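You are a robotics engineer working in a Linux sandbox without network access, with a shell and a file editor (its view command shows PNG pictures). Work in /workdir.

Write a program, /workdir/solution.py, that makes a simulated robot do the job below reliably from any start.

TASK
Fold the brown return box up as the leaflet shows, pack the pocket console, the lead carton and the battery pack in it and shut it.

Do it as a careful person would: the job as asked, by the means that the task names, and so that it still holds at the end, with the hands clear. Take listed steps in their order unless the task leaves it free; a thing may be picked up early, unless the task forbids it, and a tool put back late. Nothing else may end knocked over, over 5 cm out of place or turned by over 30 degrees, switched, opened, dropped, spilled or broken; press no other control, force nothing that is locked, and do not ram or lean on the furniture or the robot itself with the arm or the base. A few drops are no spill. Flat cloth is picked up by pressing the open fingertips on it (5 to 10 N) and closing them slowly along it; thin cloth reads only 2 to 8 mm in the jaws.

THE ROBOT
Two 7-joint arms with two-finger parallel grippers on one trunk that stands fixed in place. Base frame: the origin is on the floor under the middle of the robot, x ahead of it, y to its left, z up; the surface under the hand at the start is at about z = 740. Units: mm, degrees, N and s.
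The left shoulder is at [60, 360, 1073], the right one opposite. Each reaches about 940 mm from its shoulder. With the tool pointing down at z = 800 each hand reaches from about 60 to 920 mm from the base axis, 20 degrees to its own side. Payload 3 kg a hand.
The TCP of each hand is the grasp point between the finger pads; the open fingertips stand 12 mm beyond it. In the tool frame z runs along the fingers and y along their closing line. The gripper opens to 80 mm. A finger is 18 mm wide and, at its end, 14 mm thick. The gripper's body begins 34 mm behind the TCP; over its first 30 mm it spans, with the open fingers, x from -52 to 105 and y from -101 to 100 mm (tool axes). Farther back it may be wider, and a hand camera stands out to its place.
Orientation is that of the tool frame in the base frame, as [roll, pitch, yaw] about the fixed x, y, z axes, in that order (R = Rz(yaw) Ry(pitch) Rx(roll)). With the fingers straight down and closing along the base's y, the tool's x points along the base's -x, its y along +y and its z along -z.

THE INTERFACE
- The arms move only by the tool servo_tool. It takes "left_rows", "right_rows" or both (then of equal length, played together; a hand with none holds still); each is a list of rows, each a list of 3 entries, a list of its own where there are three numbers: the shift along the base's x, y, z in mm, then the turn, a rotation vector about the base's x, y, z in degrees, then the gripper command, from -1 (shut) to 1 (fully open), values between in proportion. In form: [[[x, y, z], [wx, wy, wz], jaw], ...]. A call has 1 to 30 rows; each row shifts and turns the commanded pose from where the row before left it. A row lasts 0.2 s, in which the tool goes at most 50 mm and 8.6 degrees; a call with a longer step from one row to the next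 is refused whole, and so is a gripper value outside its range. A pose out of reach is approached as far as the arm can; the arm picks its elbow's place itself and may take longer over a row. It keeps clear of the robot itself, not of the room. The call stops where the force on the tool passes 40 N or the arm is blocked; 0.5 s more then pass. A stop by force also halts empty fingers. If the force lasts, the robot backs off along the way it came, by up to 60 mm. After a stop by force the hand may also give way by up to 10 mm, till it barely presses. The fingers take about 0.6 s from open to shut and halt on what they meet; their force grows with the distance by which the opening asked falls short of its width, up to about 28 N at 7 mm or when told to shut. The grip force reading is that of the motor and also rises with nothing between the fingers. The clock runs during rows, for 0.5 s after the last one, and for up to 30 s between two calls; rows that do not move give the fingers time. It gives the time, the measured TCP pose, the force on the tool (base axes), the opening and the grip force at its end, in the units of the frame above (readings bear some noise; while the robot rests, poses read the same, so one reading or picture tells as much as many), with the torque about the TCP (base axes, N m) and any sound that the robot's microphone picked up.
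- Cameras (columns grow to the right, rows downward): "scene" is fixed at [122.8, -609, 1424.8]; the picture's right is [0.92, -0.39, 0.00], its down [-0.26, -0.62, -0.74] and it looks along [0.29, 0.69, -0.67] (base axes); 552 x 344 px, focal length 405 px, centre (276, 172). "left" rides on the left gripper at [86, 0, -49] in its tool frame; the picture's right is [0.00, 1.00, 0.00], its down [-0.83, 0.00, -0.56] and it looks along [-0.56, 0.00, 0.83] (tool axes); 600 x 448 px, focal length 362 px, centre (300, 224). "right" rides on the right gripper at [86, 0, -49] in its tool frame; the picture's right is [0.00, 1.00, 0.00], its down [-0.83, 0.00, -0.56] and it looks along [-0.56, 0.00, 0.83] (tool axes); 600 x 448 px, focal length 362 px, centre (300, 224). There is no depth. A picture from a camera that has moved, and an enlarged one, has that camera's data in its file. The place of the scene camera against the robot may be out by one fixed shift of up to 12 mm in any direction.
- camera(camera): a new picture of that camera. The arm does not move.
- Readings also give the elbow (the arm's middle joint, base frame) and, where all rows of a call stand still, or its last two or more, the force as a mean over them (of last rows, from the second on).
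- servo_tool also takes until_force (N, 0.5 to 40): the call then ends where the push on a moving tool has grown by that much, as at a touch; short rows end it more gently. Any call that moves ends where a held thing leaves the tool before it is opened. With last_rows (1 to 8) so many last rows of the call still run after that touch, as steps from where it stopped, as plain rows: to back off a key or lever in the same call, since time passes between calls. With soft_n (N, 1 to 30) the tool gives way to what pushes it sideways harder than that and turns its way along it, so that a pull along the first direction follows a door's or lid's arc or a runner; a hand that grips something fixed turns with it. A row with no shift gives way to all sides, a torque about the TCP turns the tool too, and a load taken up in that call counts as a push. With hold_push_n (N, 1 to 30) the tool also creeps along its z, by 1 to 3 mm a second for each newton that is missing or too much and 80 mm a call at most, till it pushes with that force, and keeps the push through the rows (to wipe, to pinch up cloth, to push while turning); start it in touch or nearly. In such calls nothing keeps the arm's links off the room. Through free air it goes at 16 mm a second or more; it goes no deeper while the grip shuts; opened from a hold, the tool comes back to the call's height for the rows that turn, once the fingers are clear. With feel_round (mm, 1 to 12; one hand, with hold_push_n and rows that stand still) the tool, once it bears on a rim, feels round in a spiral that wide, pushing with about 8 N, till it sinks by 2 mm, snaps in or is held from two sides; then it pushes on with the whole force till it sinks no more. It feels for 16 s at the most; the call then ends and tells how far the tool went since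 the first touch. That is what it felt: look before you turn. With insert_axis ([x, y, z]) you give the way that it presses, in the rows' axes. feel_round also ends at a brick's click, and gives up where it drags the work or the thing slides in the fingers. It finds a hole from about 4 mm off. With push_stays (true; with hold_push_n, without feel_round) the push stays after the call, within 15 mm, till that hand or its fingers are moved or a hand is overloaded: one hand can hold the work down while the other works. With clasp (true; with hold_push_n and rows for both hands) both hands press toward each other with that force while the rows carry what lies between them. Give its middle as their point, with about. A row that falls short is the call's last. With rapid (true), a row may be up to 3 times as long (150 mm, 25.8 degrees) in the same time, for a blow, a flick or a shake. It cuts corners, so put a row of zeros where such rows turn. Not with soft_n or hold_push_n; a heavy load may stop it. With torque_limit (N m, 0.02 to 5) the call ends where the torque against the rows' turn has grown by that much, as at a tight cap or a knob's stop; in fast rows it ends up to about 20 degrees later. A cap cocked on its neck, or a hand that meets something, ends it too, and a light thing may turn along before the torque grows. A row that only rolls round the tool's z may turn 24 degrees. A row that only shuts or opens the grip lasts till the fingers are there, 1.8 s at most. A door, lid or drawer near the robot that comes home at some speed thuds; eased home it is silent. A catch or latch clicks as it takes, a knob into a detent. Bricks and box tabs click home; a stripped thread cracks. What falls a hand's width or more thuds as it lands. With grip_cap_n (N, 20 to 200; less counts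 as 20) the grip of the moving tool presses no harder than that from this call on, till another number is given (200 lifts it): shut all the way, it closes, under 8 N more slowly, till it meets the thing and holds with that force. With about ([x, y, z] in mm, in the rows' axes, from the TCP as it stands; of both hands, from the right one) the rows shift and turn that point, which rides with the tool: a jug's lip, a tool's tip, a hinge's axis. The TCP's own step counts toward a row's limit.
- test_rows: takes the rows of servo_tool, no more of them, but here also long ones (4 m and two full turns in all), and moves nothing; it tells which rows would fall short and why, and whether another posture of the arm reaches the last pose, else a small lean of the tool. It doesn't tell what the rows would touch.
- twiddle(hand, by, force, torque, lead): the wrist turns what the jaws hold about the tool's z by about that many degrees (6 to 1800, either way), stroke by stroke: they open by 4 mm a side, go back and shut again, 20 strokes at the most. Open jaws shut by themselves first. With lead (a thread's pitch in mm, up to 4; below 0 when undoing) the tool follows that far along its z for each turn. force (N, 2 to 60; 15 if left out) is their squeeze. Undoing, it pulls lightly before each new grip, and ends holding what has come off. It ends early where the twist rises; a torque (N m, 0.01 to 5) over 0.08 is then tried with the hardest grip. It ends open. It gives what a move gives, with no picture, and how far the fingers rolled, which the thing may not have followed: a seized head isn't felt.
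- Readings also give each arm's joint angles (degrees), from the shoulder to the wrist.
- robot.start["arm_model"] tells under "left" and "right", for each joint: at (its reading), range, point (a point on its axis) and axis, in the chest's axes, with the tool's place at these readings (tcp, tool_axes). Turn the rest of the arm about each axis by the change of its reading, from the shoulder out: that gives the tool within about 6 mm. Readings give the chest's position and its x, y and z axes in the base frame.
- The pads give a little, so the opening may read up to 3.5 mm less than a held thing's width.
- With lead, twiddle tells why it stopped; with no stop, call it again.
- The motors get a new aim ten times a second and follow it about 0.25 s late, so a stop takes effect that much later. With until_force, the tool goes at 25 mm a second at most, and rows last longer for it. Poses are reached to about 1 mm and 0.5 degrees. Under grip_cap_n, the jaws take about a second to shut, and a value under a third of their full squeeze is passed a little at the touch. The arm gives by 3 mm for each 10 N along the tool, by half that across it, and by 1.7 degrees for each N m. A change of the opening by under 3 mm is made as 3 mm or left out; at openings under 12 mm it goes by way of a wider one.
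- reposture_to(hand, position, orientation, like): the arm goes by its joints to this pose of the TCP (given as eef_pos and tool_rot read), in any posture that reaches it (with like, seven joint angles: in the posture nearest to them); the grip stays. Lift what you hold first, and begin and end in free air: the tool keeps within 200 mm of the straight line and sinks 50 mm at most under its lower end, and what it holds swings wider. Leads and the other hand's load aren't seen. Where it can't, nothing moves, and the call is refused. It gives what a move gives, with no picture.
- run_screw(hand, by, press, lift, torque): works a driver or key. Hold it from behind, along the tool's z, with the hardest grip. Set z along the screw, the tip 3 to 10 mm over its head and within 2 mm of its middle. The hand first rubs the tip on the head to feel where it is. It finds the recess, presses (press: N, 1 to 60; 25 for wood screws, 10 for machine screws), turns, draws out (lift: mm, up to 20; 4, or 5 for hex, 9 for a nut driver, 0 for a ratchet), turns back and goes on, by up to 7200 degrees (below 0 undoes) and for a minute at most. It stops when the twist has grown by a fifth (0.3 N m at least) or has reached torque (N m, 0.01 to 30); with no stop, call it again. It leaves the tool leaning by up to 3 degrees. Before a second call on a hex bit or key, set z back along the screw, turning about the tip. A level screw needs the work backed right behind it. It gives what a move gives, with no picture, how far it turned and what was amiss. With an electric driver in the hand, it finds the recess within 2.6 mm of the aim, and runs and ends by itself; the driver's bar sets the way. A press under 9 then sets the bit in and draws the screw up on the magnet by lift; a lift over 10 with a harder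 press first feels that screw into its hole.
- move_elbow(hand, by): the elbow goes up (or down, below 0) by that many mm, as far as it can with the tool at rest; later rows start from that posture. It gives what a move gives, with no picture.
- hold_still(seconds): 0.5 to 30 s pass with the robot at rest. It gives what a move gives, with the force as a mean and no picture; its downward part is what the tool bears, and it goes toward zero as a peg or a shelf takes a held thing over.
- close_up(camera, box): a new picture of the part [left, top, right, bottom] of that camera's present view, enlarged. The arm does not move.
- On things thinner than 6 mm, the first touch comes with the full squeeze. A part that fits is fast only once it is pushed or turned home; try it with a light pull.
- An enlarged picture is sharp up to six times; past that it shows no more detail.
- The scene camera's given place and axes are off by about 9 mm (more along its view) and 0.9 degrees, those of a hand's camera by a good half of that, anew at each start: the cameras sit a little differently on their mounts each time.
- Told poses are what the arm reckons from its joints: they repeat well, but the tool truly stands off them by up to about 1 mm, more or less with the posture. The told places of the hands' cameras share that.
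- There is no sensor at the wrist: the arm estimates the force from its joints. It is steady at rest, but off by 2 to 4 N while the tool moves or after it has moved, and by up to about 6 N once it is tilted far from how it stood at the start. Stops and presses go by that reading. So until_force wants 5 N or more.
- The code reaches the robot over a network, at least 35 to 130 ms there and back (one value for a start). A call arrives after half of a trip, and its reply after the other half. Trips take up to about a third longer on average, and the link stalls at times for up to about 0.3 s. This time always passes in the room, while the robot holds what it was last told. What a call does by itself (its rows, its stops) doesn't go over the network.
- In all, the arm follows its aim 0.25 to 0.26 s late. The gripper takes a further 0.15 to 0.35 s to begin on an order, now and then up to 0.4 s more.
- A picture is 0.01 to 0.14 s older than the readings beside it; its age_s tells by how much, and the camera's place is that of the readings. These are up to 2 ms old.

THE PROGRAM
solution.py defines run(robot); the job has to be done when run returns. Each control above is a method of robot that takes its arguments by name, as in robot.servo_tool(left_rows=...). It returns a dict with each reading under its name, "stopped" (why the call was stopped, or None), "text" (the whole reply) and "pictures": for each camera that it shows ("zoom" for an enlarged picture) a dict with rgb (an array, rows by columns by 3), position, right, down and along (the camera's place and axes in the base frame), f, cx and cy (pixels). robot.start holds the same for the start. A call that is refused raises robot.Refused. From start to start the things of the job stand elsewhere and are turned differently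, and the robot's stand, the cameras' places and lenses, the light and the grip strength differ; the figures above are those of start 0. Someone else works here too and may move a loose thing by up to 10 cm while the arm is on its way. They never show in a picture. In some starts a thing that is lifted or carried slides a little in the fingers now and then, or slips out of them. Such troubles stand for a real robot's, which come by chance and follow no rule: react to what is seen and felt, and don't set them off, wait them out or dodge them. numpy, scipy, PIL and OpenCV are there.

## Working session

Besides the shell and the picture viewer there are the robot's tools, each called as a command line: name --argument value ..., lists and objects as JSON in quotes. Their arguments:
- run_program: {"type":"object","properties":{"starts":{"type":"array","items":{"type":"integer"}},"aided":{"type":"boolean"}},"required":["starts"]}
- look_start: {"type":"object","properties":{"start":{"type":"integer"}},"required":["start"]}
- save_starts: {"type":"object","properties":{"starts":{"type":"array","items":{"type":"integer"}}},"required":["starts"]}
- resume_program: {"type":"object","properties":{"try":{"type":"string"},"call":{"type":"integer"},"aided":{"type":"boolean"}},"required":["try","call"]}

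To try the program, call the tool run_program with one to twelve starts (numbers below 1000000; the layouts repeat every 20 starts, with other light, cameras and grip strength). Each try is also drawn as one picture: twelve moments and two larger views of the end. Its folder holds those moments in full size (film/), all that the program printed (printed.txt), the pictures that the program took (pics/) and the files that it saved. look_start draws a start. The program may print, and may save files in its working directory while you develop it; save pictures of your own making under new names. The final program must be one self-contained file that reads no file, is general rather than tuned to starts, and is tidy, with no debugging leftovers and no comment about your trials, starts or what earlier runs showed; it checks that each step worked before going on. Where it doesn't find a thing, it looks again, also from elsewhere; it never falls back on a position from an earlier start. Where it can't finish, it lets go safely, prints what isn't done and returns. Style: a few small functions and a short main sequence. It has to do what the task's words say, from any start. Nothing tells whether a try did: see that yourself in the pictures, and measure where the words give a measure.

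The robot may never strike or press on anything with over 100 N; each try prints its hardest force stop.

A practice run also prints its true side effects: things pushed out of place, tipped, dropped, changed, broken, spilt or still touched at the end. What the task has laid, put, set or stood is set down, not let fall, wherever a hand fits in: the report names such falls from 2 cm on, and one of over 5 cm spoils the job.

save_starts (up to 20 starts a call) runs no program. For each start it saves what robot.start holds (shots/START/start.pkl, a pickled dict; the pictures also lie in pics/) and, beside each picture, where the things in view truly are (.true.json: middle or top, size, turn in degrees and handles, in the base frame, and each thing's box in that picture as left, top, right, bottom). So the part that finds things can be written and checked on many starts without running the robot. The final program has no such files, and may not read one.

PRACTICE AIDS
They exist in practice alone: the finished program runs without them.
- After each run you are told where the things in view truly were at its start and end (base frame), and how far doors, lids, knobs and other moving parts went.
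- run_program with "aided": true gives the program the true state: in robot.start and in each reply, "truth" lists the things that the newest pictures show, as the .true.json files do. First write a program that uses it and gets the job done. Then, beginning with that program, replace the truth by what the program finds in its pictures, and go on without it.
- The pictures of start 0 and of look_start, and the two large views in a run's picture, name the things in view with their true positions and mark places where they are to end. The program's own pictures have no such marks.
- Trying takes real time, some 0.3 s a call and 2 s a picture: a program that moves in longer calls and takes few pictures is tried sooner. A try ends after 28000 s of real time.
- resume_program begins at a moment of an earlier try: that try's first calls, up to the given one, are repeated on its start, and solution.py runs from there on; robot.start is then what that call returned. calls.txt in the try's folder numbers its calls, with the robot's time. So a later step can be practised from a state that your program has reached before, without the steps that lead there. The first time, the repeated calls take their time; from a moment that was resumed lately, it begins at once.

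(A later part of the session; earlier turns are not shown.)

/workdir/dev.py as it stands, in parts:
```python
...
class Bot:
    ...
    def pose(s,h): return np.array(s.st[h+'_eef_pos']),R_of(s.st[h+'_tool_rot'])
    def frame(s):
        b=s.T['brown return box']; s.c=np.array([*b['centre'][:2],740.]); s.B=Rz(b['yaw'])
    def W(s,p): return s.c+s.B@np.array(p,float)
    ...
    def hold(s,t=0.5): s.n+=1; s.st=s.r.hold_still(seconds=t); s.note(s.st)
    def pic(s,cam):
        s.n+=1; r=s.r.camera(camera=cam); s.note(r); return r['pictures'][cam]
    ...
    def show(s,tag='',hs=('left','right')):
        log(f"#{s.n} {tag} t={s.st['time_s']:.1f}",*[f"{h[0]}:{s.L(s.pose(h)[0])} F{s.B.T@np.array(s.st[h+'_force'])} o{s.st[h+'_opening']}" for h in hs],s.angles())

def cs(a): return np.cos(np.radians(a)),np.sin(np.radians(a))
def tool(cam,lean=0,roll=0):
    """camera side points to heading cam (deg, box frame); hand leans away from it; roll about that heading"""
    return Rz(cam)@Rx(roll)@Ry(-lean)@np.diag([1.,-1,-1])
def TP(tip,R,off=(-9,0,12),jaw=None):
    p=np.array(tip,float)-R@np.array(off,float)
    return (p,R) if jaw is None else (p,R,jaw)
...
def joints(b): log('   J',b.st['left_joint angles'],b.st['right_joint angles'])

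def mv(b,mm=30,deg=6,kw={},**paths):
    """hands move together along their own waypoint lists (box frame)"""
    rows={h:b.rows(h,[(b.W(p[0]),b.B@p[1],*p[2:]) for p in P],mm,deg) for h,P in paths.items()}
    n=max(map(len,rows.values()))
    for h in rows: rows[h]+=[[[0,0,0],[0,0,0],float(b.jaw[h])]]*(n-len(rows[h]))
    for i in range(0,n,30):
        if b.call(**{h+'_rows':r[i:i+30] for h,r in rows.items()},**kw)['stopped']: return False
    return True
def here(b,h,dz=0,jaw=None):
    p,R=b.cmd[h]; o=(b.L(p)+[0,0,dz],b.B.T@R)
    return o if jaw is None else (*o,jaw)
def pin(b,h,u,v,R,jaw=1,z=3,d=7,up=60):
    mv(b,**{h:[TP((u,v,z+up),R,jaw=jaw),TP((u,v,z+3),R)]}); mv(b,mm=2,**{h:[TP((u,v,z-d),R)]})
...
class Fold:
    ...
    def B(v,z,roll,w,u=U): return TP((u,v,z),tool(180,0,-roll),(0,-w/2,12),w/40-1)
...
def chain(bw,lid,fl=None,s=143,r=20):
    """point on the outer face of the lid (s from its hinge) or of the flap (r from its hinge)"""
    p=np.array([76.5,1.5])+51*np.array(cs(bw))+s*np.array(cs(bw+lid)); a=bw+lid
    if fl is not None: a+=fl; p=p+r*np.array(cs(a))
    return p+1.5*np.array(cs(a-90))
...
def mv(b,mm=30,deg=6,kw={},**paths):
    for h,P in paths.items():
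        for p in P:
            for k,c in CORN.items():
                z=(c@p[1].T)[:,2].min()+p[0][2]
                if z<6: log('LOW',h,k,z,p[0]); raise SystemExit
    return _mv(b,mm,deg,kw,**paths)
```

```bash
cd /workdir && ./l2
```

```text
/workdir/runs/047_start5
#1 start t=516.2 l:[-21.6 200.  247.6] F[ 0.1  1.5 -0.1] o39.8 r:[-56.9 -53.1 121.7] F[1.3 0.8 2.4] o80.1 bw=30 lid=18 wL=85 wR=90 fl=41 | [448.0, 5.0, 741.0] y-5.0 t0
#4 pinned t=521.9 l:[-21.9 200.  247.8] F[ 0.7  1.8 -0.2] o39.8 r:[ 30.9 -81.2  66.1] F[ 0.5 -1.8 21.2] o0.0 bw=30 lid=18 wL=85 wR=90 fl=41 | [448.0, 5.0, 741.0] y-5.0 t0
   J [-95.6, 29.5, 120.3, 146.3, -37.1, 58.3, 46.4] [35.7, 30.3, -17.9, 138.3, 111.5, 74.0, 15.5]
   J [30.8, -19.3, -33.3, 153.8, 26.4, 48.7, -24.2] [35.7, 30.3, -17.9, 138.3, 111.6, 74.0, 15.5]
#6 behind t=530.2 l:[-29.1 232.6 104.1] F[-0.6  2.  -2.3] o0.0 r:[ 31. -81.  66.] F[ 2.  -0.7 20.9] o0.0 bw=30 lid=18 wL=85 wR=90 fl=41 | [448.0, 5.0, 741.0] y-5.0 t0
   J [36.5, 20.9, -39.9, 145.3, 79.3, 77.5, -73.1] [35.6, 30.3, -17.8, 138.3, 111.6, 74.0, 15.5]
#8 close(55, 20, 52) t=534.5 l:[-29.1 159.2 161.5] F[-1.2  2.1 -1. ] o0.0 r:[ 31.  -81.1  66. ] F[ 2.7  0.1 20.6] o0.0 bw=47 lid=30 wL=85 wR=90 fl=41 | [448.0, 5.0, 741.0] y-5.0 t0
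#10 close(80, 28, 36) t=538.7 l:[-29.3  67.6 174.2] F[-0.9  2.5 -0.6] o0.0 r:[ 31.1 -81.1  66. ] F[ 2.5 -0.3 21.3] o0.0 bw=68 lid=44 wL=85 wR=90 fl=41 | [448.0, 5.0, 742.0] y-5.0 t0
#12 close(91, 32, 30) t=540.9 l:[-29.5  27.3 163.1] F[-1.   2.8 -0.4] o0.0 r:[ 31.  -81.1  66. ] F[ 2.3 -0.2 21.1] o0.0 bw=78 lid=48 wL=85 wR=90 fl=41 | [448.0, 5.0, 741.0] y-5.0 t0
#14 close(92, 42, 25) t=542.9 l:[-29.5   7.  149.1] F[-0.1  1.9  0.4] o0.0 r:[ 31.1 -81.1  66. ] F[ 2.5 -0.5 22. ] o0.0 bw=83 lid=53 wL=86 wR=90 fl=41 | [448.0, 5.0, 741.0] y-5.0 t0
#16 close(92, 52, 25) t=545.2 l:[-30.   -7.5 132.7] F[-0.1  2.7  0.4] o0.0 r:[ 31.  -81.1  66. ] F[ 2.2 -0.3 22.2] o0.0 bw=90 lid=55 wL=87 wR=90 fl=41 | [448.0, 5.0, 741.0] y-5.0 t0
#18 close(92, 60, 25) t=546.7 l:[-29.8 -17.1 117.8] F[-0.7  3.1  0.6] o0.0 r:[ 31. -81.  66.] F[ 2.5  0.3 22.8] o0.0 bw=90 lid=62 wL=87 wR=90 fl=41 | [448.0, 5.0, 742.0] y-5.0 t0
   J [65.6, 15.2, -18.9, 137.7, 67.5, 24.7, -19.1] [35.6, 30.3, -17.8, 138.3, 111.6, 74.0, 15.5]
#20 unpinned t=548.1 l:[-29.6 -17.4 118. ] F[-0.4  1.9  1. ] o0.0 r:[  29.6 -133.8   74.5] F[3.3 1.5 3.6] o0.0 bw=90 lid=62 wL=87 wR=90 fl=41 | [448.0, 4.0, 741.0] y-4.0 t0
#24 flap40 t=551.5 l:[-30.2 -16.1 118.4] F[-2.5  5.1  1.5] o0.0 r:[ 30.9 -92.9 113.4] F[ 4.  -3.3  2.2] o0.0 bw=90 lid=63 wL=87 wR=90 fl=48 | [443.0, 11.0, 742.0] y1.0 t0
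#26 flap70 t=552.8 l:[-29.8 -17.4 117.7] F[-0.3  1.5  0.2] o0.0 r:[ 29.3 -85.9 100.2] F[3.4 1.2 5.7] o0.0 bw=90 lid=65 wL=87 wR=90 fl=56 | [440.0, 18.0, 741.0] y2.0 t0
#28 flap90 t=554.0 l:[-29.8 -17.1 117.8] F[-1.   1.6  1. ] o0.0 r:[ 29.4 -79.1  93.8] F[ 2.9 -0.   2.4] o0.0 bw=90 lid=66 wL=87 wR=90 fl=57 | [439.0, 26.0, 742.0] y3.0 t0
#30 flap108 t=555.2 l:[-30.1 -16.6 118. ] F[-1.8  3.6  1.7] o0.0 r:[ 30.2 -72.5  89.9] F[ 4.3 -1.7  4.3] o0.0 bw=90 lid=66 wL=87 wR=90 fl=61 | [437.0, 29.0, 741.0] y6.0 t0
#32 both66 t=556.6 l:[-30.1 -22.7 105.7] F[-1.6  3.   1.3] o0.0 r:[ 30.2 -75.3  76.5] F[2.3 1.3 5.3] o0.0 bw=90 lid=72 wL=88 wR=90 fl=57 | [433.0, 30.0, 741.0] y8.0 t0
#34 both72 t=558.1 l:[-29.9 -27.9  92.6] F[-0.8  0.9  0.5] o0.0 r:[ 29.6 -76.9  69.1] F[1.1 1.3 5.1] o0.0 bw=90 lid=79 wL=88 wR=90 fl=47 | [432.0, 29.0, 742.0] y9.0 t0
#36 both77 t=559.5 l:[-29.3 -30.5  82.7] F[-2.   1.7  0.3] o0.0 r:[ 29.9 -79.1  63.5] F[1.5 2.8 4.5] o0.0 bw=90 lid=84 wL=88 wR=90 fl=42 | [432.0, 28.0, 741.0] y9.0 t0
#38 free t=560.9 l:[-29.3 -30.6  82.9] F[-1.3  1.8  0.3] o0.0 r:[  29.4 -144.5   95.5] F[0.6 2.4 3.8] o0.0 bw=90 lid=84 wL=88 wR=90 fl=42 | [431.0, 28.0, 741.0] y9.0 t0
#40 lid82 t=562.1 l:[-29.5 -32.6  76.9] F[0.1 1.5 1.1] o0.0 r:[  29.3 -144.6   95.6] F[0.8 2.4 4.6] o0.0 bw=90 lid=86 wL=88 wR=90 fl=36 | [431.0, 29.0, 741.0] y9.0 t0
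#42 lid86 t=563.6 l:[-29.6 -33.2  72. ] F[-0.8  3.1  9.9] o0.0 r:[  29.2 -144.6   95.7] F[1.  2.4 4.6] o0.0 bw=90 lid=88 wL=88 wR=90 fl=10 | [431.0, 29.0, 741.0] y9.0 t0
#44 lid89 t=565.0 l:[-29.3 -33.1  69.8] F[-3.2  4.9 21.3] o0.0 r:[  29.1 -144.5   95.8] F[0.9 2.4 4.6] o0.0 bw=90 lid=88 wL=88 wR=90 fl=3 | [431.0, 29.0, 741.0] y9.0 t0
#46 lid91 t=566.2 l:[-29.4 -33.1  66.9] F[-4.2  5.6 24.1] o0.0 r:[  29.  -144.5   95.8] F[1.1 2.3 4.7] o0.0 bw=90 lid=90 wL=88 wR=90 fl=-41 | [431.0, 29.0, 741.0] y9.0 t0
#51 end t=571.5 l:[-29.5 -33.1  97.1] F[ 0.1  1.1 -0.9] o0.0 r:[  29.3 -144.6   95.6] F[1.  2.5 4.4] o0.0 bw=86 lid=80 wL=88 wR=90 fl=-6 | [432.0, 22.0, 741.0] y10.0 t0
```

```bash
cd /workdir && cat > solution.py <<'EOF'
import sys; sys.path.insert(0,'/workdir')
from dev import *
def run(robot):
    b=Bot(robot); b.T.setdefault('brown return box',dict(centre=[448,5,742],yaw=-5,tilt=0)); b.frame(); b.show('start')
    def Lp(p,roll,u=-30): return TP((u,*p),tool(180,0,roll),(0,-14,12),-1)
    def Rp(p,lean=30,jaw=-1,x=9): return TP((30,*p),tool(90,lean),(x,0,12),jaw)
    S=126
    b.cmd['right']=(b.W(Rp((-73,47),70,x=-9)[0]),b.B@tool(90,70))
    mv(b,left=[Lp(chain(92,60,s=S),42)]); b.pic('scene'); b.show('rolled')
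    mv(b,right=[Rp((-76,60),70,x=-9),Rp((-125,62),70,x=-9),Rp((-125,140),50),Rp((-85,140))]); b.pic('scene'); b.show('unpinned')
    mv(b,mm=8,right=[Rp(chain(90,62,58,r=24))]); b.pic('scene'); b.show('takeover')
    mv(b,left=[Lp((10,150),40),Lp((100,110),30,30),Lp((92,42),30,30)]); b.pic('scene'); b.show('left away')
    mv(b,mm=4,left=[Lp((78,40),30,30)]); b.pic('scene'); b.show('backstop')
    for l,f in ((63,75),(64,90),(66,108),(70,108),(74,106),(77,102)):
        mv(b,mm=5,right=[Rp(chain(90,l,f,r=24))]); b.pic('scene'); b.show(f'flap{l,f}')
    mv(b,mm=5,right=[Rp(chain(90,77,102,r=24)+[-14,4])]); b.pic('scene'); b.show('let go')
    mv(b,right=[Rp((-85,125)),Rp((-45,125),20,x=-9),Rp((-45,90),20,x=-9)]); b.pic('scene'); b.show('above')
    for z in (75,65,58,55,52,49):
        mv(b,mm=4,right=[Rp((-50,z),20,x=-9)]); b.pic('scene'); b.show(f'z{z}')
    mv(b,mm=10,right=[here(b,'right',70)]); b.pic('scene'); b.show('off')
    mv(b,mm=10,left=[Lp((100,45),30,30),Lp((120,150),30,30)]); b.hold(5); b.pic('scene'); b.pic('right'); b.pic('left'); b.show('end')
EOF
```

```text
(no output)
```

resume_program --try "runs/047_start5" --call 367 --aided true

```text
start 5: the program ran to its end; ended at 588 s after 45 calls; force stops 0; side effects: parcel flap is still touched; picture: runs/048_start5/film.png
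truly, at the start (base frame, mm): brown return box middle [469.0, 63.0, 741.0], turned -12.0 degrees; pocket console middle [431.0, -269.0, 757.0], turned -72.0 degrees; brown return box inside top [469.0, 65.0, 743.0], turned -12.0 degrees; lead carton middle [518.0, -245.0, 758.0], turned -79.0 degrees; battery pack middle [600.0, -223.0, 756.0], turned -69.0 degrees; order board middle [508.0, -248.0, 744.0], turned -75.0 degrees; brown return box front wall middle [448.0, -37.0, 741.0], turned to -0.0 degrees (shut 90.0, open 0.0); brown return box back wall middle [491.0, 163.0, 741.0], turned to -0.0 degrees (shut 90.0, open 0.0); brown return box right side middle [589.0, 38.0, 741.0], turned to 0.0 degrees (shut 90.0, open 0.0); brown return box wall top middle [442.0, -65.0, 741.0], turned to -0.0 degrees (shut 90.0, open 0.0); brown return box left side middle [350.0, 89.0, 741.0], turned to 0.0 degrees (shut 90.0, open 0.0); brown return box right front ear middle [567.0, -62.0, 741.0], turned to -0.0 degrees (shut 90.0, open 0.0); brown return box right back ear middle [610.0, 137.0, 741.0], turned to 0.0 degrees (shut 90.0, open 0.0); brown return box inner wall middle [436.0, -93.0, 741.0], turned to -0.0 degrees (shut 90.0, open 0.0); brown return box left front ear middle [328.0, -11.0, 741.0], turned to -0.0 degrees (shut 90.0, open 0.0); brown return box left back ear middle [371.0, 188.0, 741.0], turned to 0.0 degrees (shut 90.0, open 0.0)
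truly, at the end (base frame, mm): brown return box middle [438.0, -43.0, 741.0], turned -9.0 degrees; pocket console middle [431.0, -269.0, 757.0], turned -72.0 degrees; brown return box inside top [438.0, -41.0, 743.0], turned -9.0 degrees; lead carton middle [518.0, -245.0, 758.0], turned -79.0 degrees; battery pack middle [600.0, -223.0, 756.0], turned -69.0 degrees; brown return box lid middle [454.0, 61.0, 853.0], turned to 40.3 degrees (shut 90.0, open 0.0); brown return box right lid wing middle [542.0, 27.0, 856.0], turned to 90.0 degrees (shut 90.0, open 0.0); brown return box lid flap middle [452.0, 43.0, 939.0], turned to 44.2 degrees (shut 90.0, open 0.0); brown return box wall top middle [426.0, -116.0, 793.0], turned to 86.8 degrees (shut 90.0, open 0.0); brown return box right side middle [534.0, -58.0, 767.0], turned to 89.1 degrees (shut 90.0, open 0.0); brown return box right back ear middle [517.0, 20.0, 767.0], turned to 86.6 degrees (shut 90.0, open 0.0); brown return box inner wall middle [427.0, -112.0, 768.0], turned to 92.4 degrees (shut 90.0, open 0.0); brown return box right front ear middle [493.0, -126.0, 767.0], turned to 89.6 degrees (shut 90.0, open 0.0); brown return box front wall middle [426.0, -119.0, 767.0], turned to 89.4 degrees (shut 90.0, open 0.0); brown return box back wall middle [452.0, 48.0, 762.0], turned to 51.9 degrees (shut 90.0, open 0.0); brown return box left lid wing middle [358.0, 57.0, 856.0], turned to 83.5 degrees (shut 90.0, open 0.0)
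truly, parts that move: brown return box front wall turns from 90 (shut) to 0 (open) degrees: -0 at the start, -0 to 90.1 on the way, 89.4 at the end; brown return box back wall turns from 90 (shut) to 0 (open) degrees: -0 at the start, -0 to 90.5 on the way, 51.9 at the end; brown return box right side turns from 90 (shut) to 0 (open) degrees: 0 at the start, 0 to 89.1 on the way, 89.1 at the end; brown return box wall top turns from 90 (shut) to 0 (open) degrees: -0 at the start, -0 to 86.8 on the way, 86.8 at the end; brown return box left side turns from 90 (shut) to 0 (open) degrees: 0 at the start, 0 to 89.4 on the way, 89 at the end; brown return box right front ear turns from 90 (shut) to 0 (open) degrees: -0 at the start, -0 to 89.6 on the way, 89.6 at the end; brown return box right back ear turns from 90 (shut) to 0 (open) degrees: 0 at the start, 0 to 91.2 on the way, 86.6 at the end; brown return box inner wall turns from 90 (shut) to 0 (open) degrees: -0 at the start, -0 to 92.4 on the way, 92.4 at the end
```

```bash
cd /workdir && grep -E "^36[4-9]" runs/047_start5/calls.txt; ./l2
```

```text
364 545.2 s servo_tool
365 545.4 s camera
366 546.7 s servo_tool
367 546.8 s camera
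368 548.1 s servo_tool
369 548.3 s camera
/workdir/runs/048_start5
#0 start t=546.8 l:[-30.  -17.1 118. ] F[-0.4  2.3  0.5] o0.0 r:[ 31.3 -81.1  66. ] F[ 2.3  0.2 22.4] o0.0 bw=90 lid=62 wL=87 wR=90 fl=41 | [448.0, 5.0, 742.0] y-5.0 t0
#2 rolled t=548.1 l:[-30.3 -17.7 112. ] F[-2.1  2.3  0.8] o0.0 r:[ 31.2 -81.1  66. ] F[ 2.2  0.1 22.8] o0.0 bw=90 lid=66 wL=87 wR=90 fl=41 | [448.0, 5.0, 742.0] y-5.0 t0
#4 unpinned t=551.1 l:[-30.3 -17.7 112.2] F[-0.8  1.2  0.4] o0.0 r:[ 29.9 -98.6 145.8] F[-0.3  0.7  2.1] o0.0 bw=90 lid=66 wL=87 wR=90 fl=41 | [447.0, 4.0, 742.0] y-4.0 t0
#6 takeover t=552.9 l:[-30.3 -17.6 112.2] F[-1.8  1.8 -0.1] o0.0 r:[ 29.7 -85.4 115.6] F[1.7 1.6 3.8] o0.0 bw=90 lid=66 wL=87 wR=90 fl=42 | [447.0, 4.0, 741.0] y-4.0 t0
#8 left away t=555.7 l:[ 30.  109.7  44.8] F[-1.   1.  -0.7] o0.0 r:[ 29.5 -85.5 115.8] F[1.  0.9 4.4] o0.0 bw=90 lid=65 wL=87 wR=90 fl=44 | [447.0, 6.0, 742.0] y-4.0 t0
#10 backstop t=557.3 l:[30.1 95.5 42.6] F[-0.4  3.5 -1.2] o0.0 r:[ 29.4 -85.7 115.7] F[0.5 0.3 4.5] o0.0 bw=90 lid=65 wL=87 wR=90 fl=47 | [447.0, 4.0, 742.0] y-4.0 t0
#12 flap(63, 75) t=558.5 l:[30.3 96.  42.4] F[-0.9  4.7 -1.5] o0.0 r:[ 29.5 -82.9 107.3] F[ 0.1 -2.6  4.4] o0.0 bw=89 lid=67 wL=87 wR=90 fl=59 | [448.0, 4.0, 741.0] y-4.0 t0
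#14 flap(64, 90) t=559.8 l:[30.5 97.  42.5] F[-1.   6.4 -1.7] o0.0 r:[ 29.9 -78.9 101.5] F[-0.  -3.   4.3] o0.0 bw=87 lid=69 wL=87 wR=90 fl=75 | [448.0, 4.0, 741.0] y-4.0 t0
#16 flap(66, 108) t=561.1 l:[30.3 95.1 42.7] F[-1.3  1.7 -1.4] o0.0 r:[ 29.6 -71.7  92.4] F[0.1 0.1 3. ] o0.0 bw=67 lid=50 wL=85 wR=90 fl=50 | [442.0, -24.0, 741.0] y-7.0 t0
#18 flap(70, 108) t=562.4 l:[30.2 95.4 42.5] F[-1.3  1.4 -1.3] o0.0 r:[ 30.  -73.8  84. ] F[0.5 1.1 3. ] o0.0 bw=64 lid=56 wL=85 wR=90 fl=56 | [442.0, -24.0, 741.0] y-7.0 t0
#20 flap(74, 106) t=563.6 l:[30.3 95.4 42.5] F[-1.4  1.7 -1.3] o0.0 r:[ 29.9 -75.5  75.6] F[-1.5  0.8  5.2] o0.0 bw=61 lid=61 wL=85 wR=90 fl=66 | [442.0, -24.0, 741.0] y-7.0 t0
#22 flap(77, 102) t=564.8 l:[30.3 95.4 42.6] F[-1.2  1.4 -1.1] o0.0 r:[ 30.1 -78.   69. ] F[0.4 0.8 7.5] o0.0 bw=61 lid=61 wL=85 wR=90 fl=85 | [442.0, -24.0, 741.0] y-7.0 t0
#24 let go t=566.2 l:[30.3 95.3 42.6] F[-1.6  1.8 -1.3] o0.0 r:[ 29.9 -92.1  71.3] F[0.5 1.8 3. ] o0.0 bw=62 lid=60 wL=85 wR=90 fl=71 | [442.0, -24.0, 741.0] y-7.0 t0
#26 above t=568.4 l:[30.5 95.5 42.9] F[-1.3  2.3 -0.1] o0.0 r:[ 29.3 -40.  105. ] F[-0.4 -0.9  1.3] o0.0 bw=63 lid=49 wL=85 wR=90 fl=44 | [440.0, -33.0, 742.0] y-8.0 t0
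#28 z75 t=570.0 l:[30.5 95.5 42.7] F[-1.4  2.  -0.5] o0.0 r:[ 29.4 -45.3  90.2] F[0.3 0.3 2.5] o0.0 bw=59 lid=56 wL=85 wR=90 fl=56 | [440.0, -33.0, 741.0] y-8.0 t0
#30 z65 t=571.5 l:[30.4 95.5 42.8] F[-1.3  2.  -0.5] o0.0 r:[ 30.1 -45.4  82.8] F[-2.2  1.3 10. ] o0.0 bw=52 lid=65 wL=85 wR=90 fl=55 | [440.0, -33.0, 741.0] y-8.0 t0
#32 z58 t=572.7 l:[30.4 95.6 42.8] F[-1.4  2.2 -0.4] o0.0 r:[ 30.6 -44.9  76.7] F[0.4 0.3 9.3] o0.0 bw=52 lid=65 wL=84 wR=90 fl=63 | [440.0, -37.0, 741.0] y-9.0 t0
#34 z55 t=573.7 l:[30.4 95.5 42.8] F[-1.3  2.  -0.5] o0.0 r:[ 30.9 -44.2  75.8] F[-1.4  1.5 14.2] o0.0 bw=52 lid=65 wL=84 wR=90 fl=64 | [440.0, -37.0, 741.0] y-9.0 t0
#36 z52 t=574.8 l:[30.3 95.6 42.8] F[-1.5  2.1 -0.5] o0.0 r:[ 30.9 -43.3  74.7] F[-2.9  2.2 19.5] o0.0 bw=52 lid=66 wL=84 wR=90 fl=65 | [440.0, -37.0, 741.0] y-9.0 t0
#38 z49 t=575.8 l:[30.2 95.6 42.9] F[-1.6  1.9 -0.6] o0.0 r:[ 31.4 -42.9  74. ] F[-2.   4.  23.9] o0.0 bw=51 lid=66 wL=84 wR=90 fl=66 | [440.0, -37.0, 741.0] y-9.0 t0
#40 off t=578.2 l:[30.6 95.6 42.7] F[-1.3  2.  -0.4] o0.0 r:[ 29.3 -45.7 134.3] F[-0.4  2.   1.2] o0.0 bw=59 lid=48 wL=84 wR=90 fl=44 | [438.0, -43.0, 741.0] y-9.0 t0
#45 end t=587.5 l:[ 30.7 137.4 152. ] F[-0.4  1.1 -1.3] o0.0 r:[ 29.4 -45.7 134.4] F[-0.5  1.8  1.4] o0.0 bw=52 lid=40 wL=84 wR=90 fl=44 | [438.0, -43.0, 741.0] y-9.0 t0
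```

```bash
cd /workdir && cat > solution.py <<'EOF'
import sys; sys.path.insert(0,'/workdir')
from dev import *
def run(robot):
    b=Bot(robot); b.pic('right'); b.T.setdefault('brown return box',dict(centre=[448,5,742],yaw=-5,tilt=0)); b.frame(); b.show('start')
    U=-10
    def Lp(p,roll,w=0): return TP((U,*p),tool(180,0,roll),(0,-14-w/2,12),w/40-1)
    def St(phi):
        c,n=cs(phi); r=phi+np.degrees(np.arcsin((1.5-1.5*n+10.5*c)/80))
        return TP((U,78,42),tool(180,0,r),(0,40,12),1)
    def Rp(p,lean=55,jaw=.5,x=9): return TP((10,*p),tool(90,lean),(x,0,12),jaw)
    mv(b,right=[Rp((-90,140),50),Rp((-74,90),70,x=-9)]); pin(b,'right',10,-73,tool(90,70),jaw=.5,z=54,d=7,up=20); b.show('pinned')
    p,R,_=Lp((280,230),30)
    b.st=robot.reposture_to(hand='left',position=list(b.W(p)),orientation=list(Rot.from_matrix(b.B@R).as_euler('xyz',degrees=True)),like=[10,10,0,130,0,60,10]); b.cmd['left']=b.pose('left')
    S=126
    mv(b,left=[Lp((270,150),62),Lp(chain(26,18,s=S),62)])
    mv(b,mm=8,deg=3,left=[Lp(chain(w,l,s=S),e) for w,l,e in ((40,22,58),(52,28,52),(64,36,45))]); b.pic('scene'); b.show('up')
    mv(b,mm=5,deg=3,left=[Lp(chain(64,36,s=s),45,w) for s,w in ((120,20),(112,40),(100,60),(85,80),(72,80))]); b.pic('scene'); b.show('slid')
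    for A in (((78,36,44),),((90,38,42),),((91,48,38),),((91,58,35),)):
        mv(b,mm=5,deg=3,left=[Lp(chain(w,l,s=80),e,80) for w,l,e in A]); b.pic('scene'); b.show(f'close{A[-1]}')
    mv(b,mm=4,deg=3,left=[St(27)]); b.pic('scene'); b.show('straddle'); joints(b)
    mv(b,right=[Rp((-76,60),70,x=-9),Rp((-125,62),70,x=-9),Rp((-125,135)),Rp((-85,135))]); b.pic('scene'); b.show('unpinned')
    for f in (45,70,90,108):
        mv(b,mm=6,right=[Rp(chain(90,63,f,r=16 if f<60 else 24))]); b.pic('scene'); b.show(f'flap{f}')
    for l,f,r in ((68,108,26),(73,106,22),(77,103,15)):
        mv(b,mm=4,deg=2,left=[St(90-l)],right=[Rp(chain(90,l,f,r=r))]); b.pic('scene'); b.show(f'both{l}')
    mv(b,mm=5,right=[Rp(chain(90,77,103,r=15)+[-15,3]),Rp((-110,90))]); b.pic('scene'); b.show('let go')
    for l in (82,86,89,91,93):
        mv(b,mm=3,deg=1.5,left=[St(90-l)]); b.pic('scene'); b.show(f'lid{l}')
    mv(b,mm=4,deg=2,left=[St(10)]); b.pic('scene'); b.show('eased')
    p,R=here(b,'left'); mv(b,mm=10,left=[(p+[0,10,5],R),(p+[0,15,110],R)]); b.hold(5); b.pic('scene'); b.pic('right'); b.pic('left'); b.show('end')
EOF
```

```text
(no output)
```

resume_program --try "runs/045_start5" --call 348 --aided true

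```text
start 5: the program ran to its end; ended at 582 s after 55 calls; force stops 0; side effects: none; picture: runs/049_start5/film.png
truly, at the start (base frame, mm): brown return box middle [469.0, 63.0, 741.0], turned -12.0 degrees; pocket console middle [431.0, -269.0, 757.0], turned -72.0 degrees; brown return box inside top [469.0, 65.0, 743.0], turned -12.0 degrees; lead carton middle [518.0, -245.0, 758.0], turned -79.0 degrees; battery pack middle [600.0, -223.0, 756.0], turned -69.0 degrees; order board middle [508.0, -248.0, 744.0], turned -75.0 degrees; brown return box front wall middle [448.0, -37.0, 741.0], turned to -0.0 degrees (shut 90.0, open 0.0); brown return box back wall middle [491.0, 163.0, 741.0], turned to -0.0 degrees (shut 90.0, open 0.0); brown return box right side middle [589.0, 38.0, 741.0], turned to 0.0 degrees (shut 90.0, open 0.0); brown return box wall top middle [442.0, -65.0, 741.0], turned to -0.0 degrees (shut 90.0, open 0.0); brown return box left side middle [350.0, 89.0, 741.0], turned to 0.0 degrees (shut 90.0, open 0.0); brown return box right front ear middle [567.0, -62.0, 741.0], turned to -0.0 degrees (shut 90.0, open 0.0); brown return box right back ear middle [610.0, 137.0, 741.0], turned to 0.0 degrees (shut 90.0, open 0.0); brown return box inner wall middle [436.0, -93.0, 741.0], turned to -0.0 degrees (shut 90.0, open 0.0); brown return box left front ear middle [328.0, -11.0, 741.0], turned to -0.0 degrees (shut 90.0, open 0.0); brown return box left back ear middle [371.0, 188.0, 741.0], turned to 0.0 degrees (shut 90.0, open 0.0)
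truly, at the end (base frame, mm): pocket console middle [431.0, -269.0, 757.0], turned -72.0 degrees; lead carton middle [518.0, -245.0, 758.0], turned -79.0 degrees; battery pack middle [600.0, -223.0, 756.0], turned -69.0 degrees; brown return box wall top middle [441.0, -74.0, 793.0], turned to 86.9 degrees (shut 90.0, open 0.0); brown return box front wall middle [440.0, -77.0, 767.0], turned to 89.4 degrees (shut 90.0, open 0.0); brown return box inner wall middle [441.0, -70.0, 768.0], turned to 92.3 degrees (shut 90.0, open 0.0); brown return box lid flap middle [441.0, -66.0, 766.0], turned to 85.4 degrees (shut 90.0, open 0.0); brown return box lid middle [447.0, 6.0, 790.0], turned to 94.4 degrees (shut 90.0, open 0.0); brown return box back wall middle [453.0, 77.0, 767.0], turned to 87.7 degrees (shut 90.0, open 0.0); brown return box right lid wing middle [539.0, -4.0, 770.0], turned to 90.0 degrees (shut 90.0, open 0.0); brown return box right side middle [543.0, -9.0, 767.0], turned to 89.6 degrees (shut 90.0, open 0.0); order board middle [508.0, -248.0, 744.0], turned -75.0 degrees; brown return box left lid wing middle [355.0, 12.0, 770.0], turned to 88.0 degrees (shut 90.0, open 0.0); brown return box left side middle [350.0, 7.0, 767.0], turned to 89.6 degrees (shut 90.0, open 0.0); yellow cloth middle [749.0, -313.0, 766.0], its own corners [[750.0, -331.0, 741.0], [741.0, -208.0, 741.0], [727.0, -393.0, 755.0], [770.0, -427.0, 741.0]], 20% lying open; box leaflet middle [797.0, 230.0, 873.0], turned -75.0 degrees
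truly, parts that move: brown return box front wall turns from 90 (shut) to 0 (open) degrees: -0 at the start, -0 to 90.5 on the way, 89.4 at the end; brown return box back wall turns from 90 (shut) to 0 (open) degrees: -0 at the start, -0 to 90.5 on the way, 87.7 at the end; brown return box right side turns from 90 (shut) to 0 (open) degrees: 0 at the start, 0 to 89.6 on the way, 89.6 at the end; brown return box wall top turns from 90 (shut) to 0 (open) degrees: -0 at the start, -0 to 86.9 on the way, 86.9 at the end; brown return box left side turns from 90 (shut) to 0 (open) degrees: 0 at the start, 0 to 89.6 on the way, 89.6 at the end; brown return box right front ear turns from 90 (shut) to 0 (open) degrees: -0 at the start, -0 to -0 on the way, -0 at the end; brown return box right back ear turns from 90 (shut) to 0 (open) degrees: 0 at the start, 0 to 90 on the way, 89.6 at the end; brown return box inner wall turns from 90 (shut) to 0 (open) degrees: -0 at the start, -0 to 92.4 on the way, 92.3 at the end
```

```bash
cd /workdir && ./l2
```

```text
/workdir/runs/049_start5
#1 start t=516.2 l:[-21.6 200.  247.6] F[ 0.1  1.5 -0.1] o39.8 r:[-56.9 -53.1 121.7] F[1.3 0.8 2.4] o80.1 bw=30 lid=18 wL=85 wR=90 fl=41 | [448.0, 5.0, 741.0] y-5.0 t0
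#4 pinned t=521.8 l:[-21.9 200.  247.8] F[ 1.1  2.5 -0.4] o39.8 r:[ 11.9 -80.1  65.9] F[ 0.1 -0.7 22.1] o59.9 bw=30 lid=18 wL=85 wR=90 fl=41 | [448.0, 5.0, 741.0] y-5.0 t0
#7 up t=534.5 l:[-11.2  96.5 170.2] F[-1.2  2.3 -0.7] o0.0 r:[ 11.9 -80.1  65.9] F[ 2.3  0.3 24.1] o59.9 bw=61 lid=40 wL=85 wR=90 fl=39 | [448.0, 5.0, 742.0] y-4.0 t0
#9 slid t=539.5 l:[-10.7 134.5  89.1] F[-2.1  2.2 -0.8] o80.1 r:[ 11.9 -80.1  65.9] F[ 3.   0.2 23.5] o59.9 bw=60 lid=43 wL=85 wR=90 fl=39 | [448.0, 5.0, 741.0] y-4.0 t0
#11 close(78, 36, 44) t=541.8 l:[-10.8 102.8  96.5] F[-1.   2.8 -1.5] o79.8 r:[ 11.9 -80.1  65.9] F[ 2.7 -0.1 23.7] o59.9 bw=74 lid=42 wL=85 wR=90 fl=39 | [448.0, 5.0, 742.0] y-4.0 t0
#13 close(90, 38, 42) t=543.8 l:[-10.5  76.1  89.4] F[-1.   2.5 -0.3] o80.1 r:[ 11.9 -80.1  65.9] F[ 2.6  0.  23.4] o59.9 bw=86 lid=45 wL=85 wR=90 fl=39 | [448.0, 5.0, 741.0] y-4.0 t0
#15 close(91, 48, 38) t=545.2 l:[-10.9  65.3  83.6] F[0.2 1.8 0.4] o80.1 r:[ 11.9 -80.1  65.9] F[ 2.7 -0.2 23.5] o59.9 bw=90 lid=49 wL=86 wR=90 fl=39 | [448.0, 5.0, 741.0] y-4.0 t0
#17 close(91, 58, 35) t=546.6 l:[-10.7  58.5  74.7] F[-0.   2.8  0.6] o79.8 r:[ 12.  -80.1  65.9] F[ 3.   0.9 23.2] o59.9 bw=90 lid=59 wL=87 wR=90 fl=39 | [448.0, 5.0, 741.0] y-4.0 t0
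#19 straddle t=547.9 l:[-10.2  52.3  75.2] F[-0.3  5.1  1.2] o80.1 r:[ 11.9 -80.   65.9] F[ 3.   0.7 23.6] o59.9 bw=90 lid=62 wL=87 wR=90 fl=39 | [447.0, 5.0, 741.0] y-4.0 t0
   J [57.8, 20.4, -22.7, 138.5, 88.6, 36.1, -48.1] [37.3, 29.1, -18.2, 141.0, 112.7, 74.2, 14.4]
#21 unpinned t=550.4 l:[-10.7  51.1  75. ] F[-0.6  2.4  0.8] o80.1 r:[  9.9 -99.2 134.4] F[2.6 1.4 2.1] o59.9 bw=90 lid=61 wL=87 wR=90 fl=39 | [447.0, 1.0, 741.0] y-4.0 t0
#23 flap45 t=552.3 l:[-10.6  51.6  74.7] F[-0.5  3.9  0. ] o80.1 r:[  9.5 -81.7 113.1] F[ 0.1 -0.8  5.3] o60.2 bw=90 lid=63 wL=87 wR=90 fl=66 | [447.0, 4.0, 741.0] y-5.0 t0
#25 flap70 t=553.7 l:[-10.7  51.3  74.6] F[-1.2  3.4  0.2] o80.1 r:[  9.4 -84.4 101.8] F[1.8 1.2 4.8] o59.9 bw=90 lid=66 wL=87 wR=90 fl=67 | [447.0, 4.0, 742.0] y-5.0 t0
#27 flap90 t=554.9 l:[-10.5  52.   74.6] F[-1.2  5.  -0.5] o80.1 r:[  9.7 -79.3  96.4] F[ 3.  -2.1  5.3] o60.2 bw=89 lid=68 wL=87 wR=90 fl=78 | [447.0, 5.0, 741.0] y-5.0 t0
#29 flap108 t=556.1 l:[-10.2  53.9  74.2] F[-0.8  8.2 -1.7] o80.1 r:[ 10.1 -73.6  94. ] F[ 0.6 -5.9  7.5] o59.9 bw=84 lid=69 wL=87 wR=90 fl=97 | [447.0, 3.0, 741.0] y-5.0 t0
#31 both68 t=557.7 l:[-10.   50.1  73.3] F[-0.5  6.  -1.1] o80.1 r:[  9.  -75.5  79.1] F[ 0.7 -3.3  4.5] o59.9 bw=85 lid=72 wL=87 wR=90 fl=103 | [447.0, 2.0, 741.0] y-5.0 t0
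#33 both73 t=559.1 l:[-10.5  47.   71. ] F[-1.5  6.1  2.9] o80.1 r:[  9.2 -77.9  72.3] F[ 1.1 -1.4  4.9] o59.9 bw=86 lid=76 wL=88 wR=90 fl=102 | [447.0, 2.0, 741.0] y-5.0 t0
#35 both77 t=560.3 l:[-10.3  45.8  68.6] F[-0.8  6.2  1.4] o80.1 r:[  9.8 -80.1  69.7] F[-0.3 -1.7  4.8] o59.9 bw=86 lid=80 wL=88 wR=90 fl=95 | [447.0, 3.0, 741.0] y-5.0 t0
#37 let go t=563.6 l:[-10.6  44.3  68.3] F[-0.9  2.9  0.7] o80.1 r:[   9.8 -124.    90.3] F[1.1 1.6 2.6] o59.9 bw=86 lid=80 wL=88 wR=90 fl=93 | [446.0, 1.0, 741.0] y-5.0 t0
#39 lid82 t=565.2 l:[-10.3  42.3  66. ] F[-0.6  2.   2.1] o80.1 r:[   9.7 -123.9   90.1] F[1.  1.9 2.5] o59.9 bw=87 lid=84 wL=88 wR=90 fl=92 | [447.0, 0.0, 741.0] y-5.0 t0
#41 lid86 t=566.6 l:[-10.3  41.3  63.1] F[-0.3  0.7  1.6] o80.1 r:[   9.7 -123.9   90.1] F[1.3 1.7 2.6] o59.9 bw=87 lid=88 wL=88 wR=90 fl=90 | [447.0, 0.0, 741.0] y-5.0 t0
#43 lid89 t=567.9 l:[-10.5  39.9  61.2] F[-0.8  1.3  1.8] o80.1 r:[   9.6 -123.9   90.1] F[1.  1.8 2.7] o59.9 bw=87 lid=91 wL=88 wR=90 fl=88 | [447.0, 0.0, 741.0] y-5.0 t0
#45 lid91 t=569.0 l:[-10.3  39.   60.7] F[1.3 2.1 1.7] o80.1 r:[   9.7 -123.8   90.1] F[1.2 1.8 2.6] o59.9 bw=88 lid=92 wL=88 wR=90 fl=87 | [447.0, -1.0, 741.0] y-5.0 t0
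#47 lid93 t=570.3 l:[-10.1  39.   59.4] F[0.4 1.9 2.9] o79.8 r:[   9.7 -123.8   90.2] F[1.1 1.8 2.5] o59.9 bw=88 lid=94 wL=88 wR=90 fl=86 | [447.0, -1.0, 741.0] y-5.0 t0
#49 eased t=572.5 l:[-9.4 42.8 67. ] F[-0.7  0.9 -0.8] o80.1 r:[   9.7 -123.8   90.2] F[0.1 0.7 3.1] o59.9 bw=88 lid=94 wL=88 wR=90 fl=85 | [447.0, -1.0, 742.0] y-5.0 t0
#54 end t=581.6 l:[-10.   58.5 175.8] F[-1.2  0.2 -1.5] o80.1 r:[   9.7 -123.8   90.1] F[0.3 0.7 2.8] o59.9 bw=88 lid=94 wL=88 wR=90 fl=85 | [447.0, -1.0, 742.0] y-5.0 t0
```

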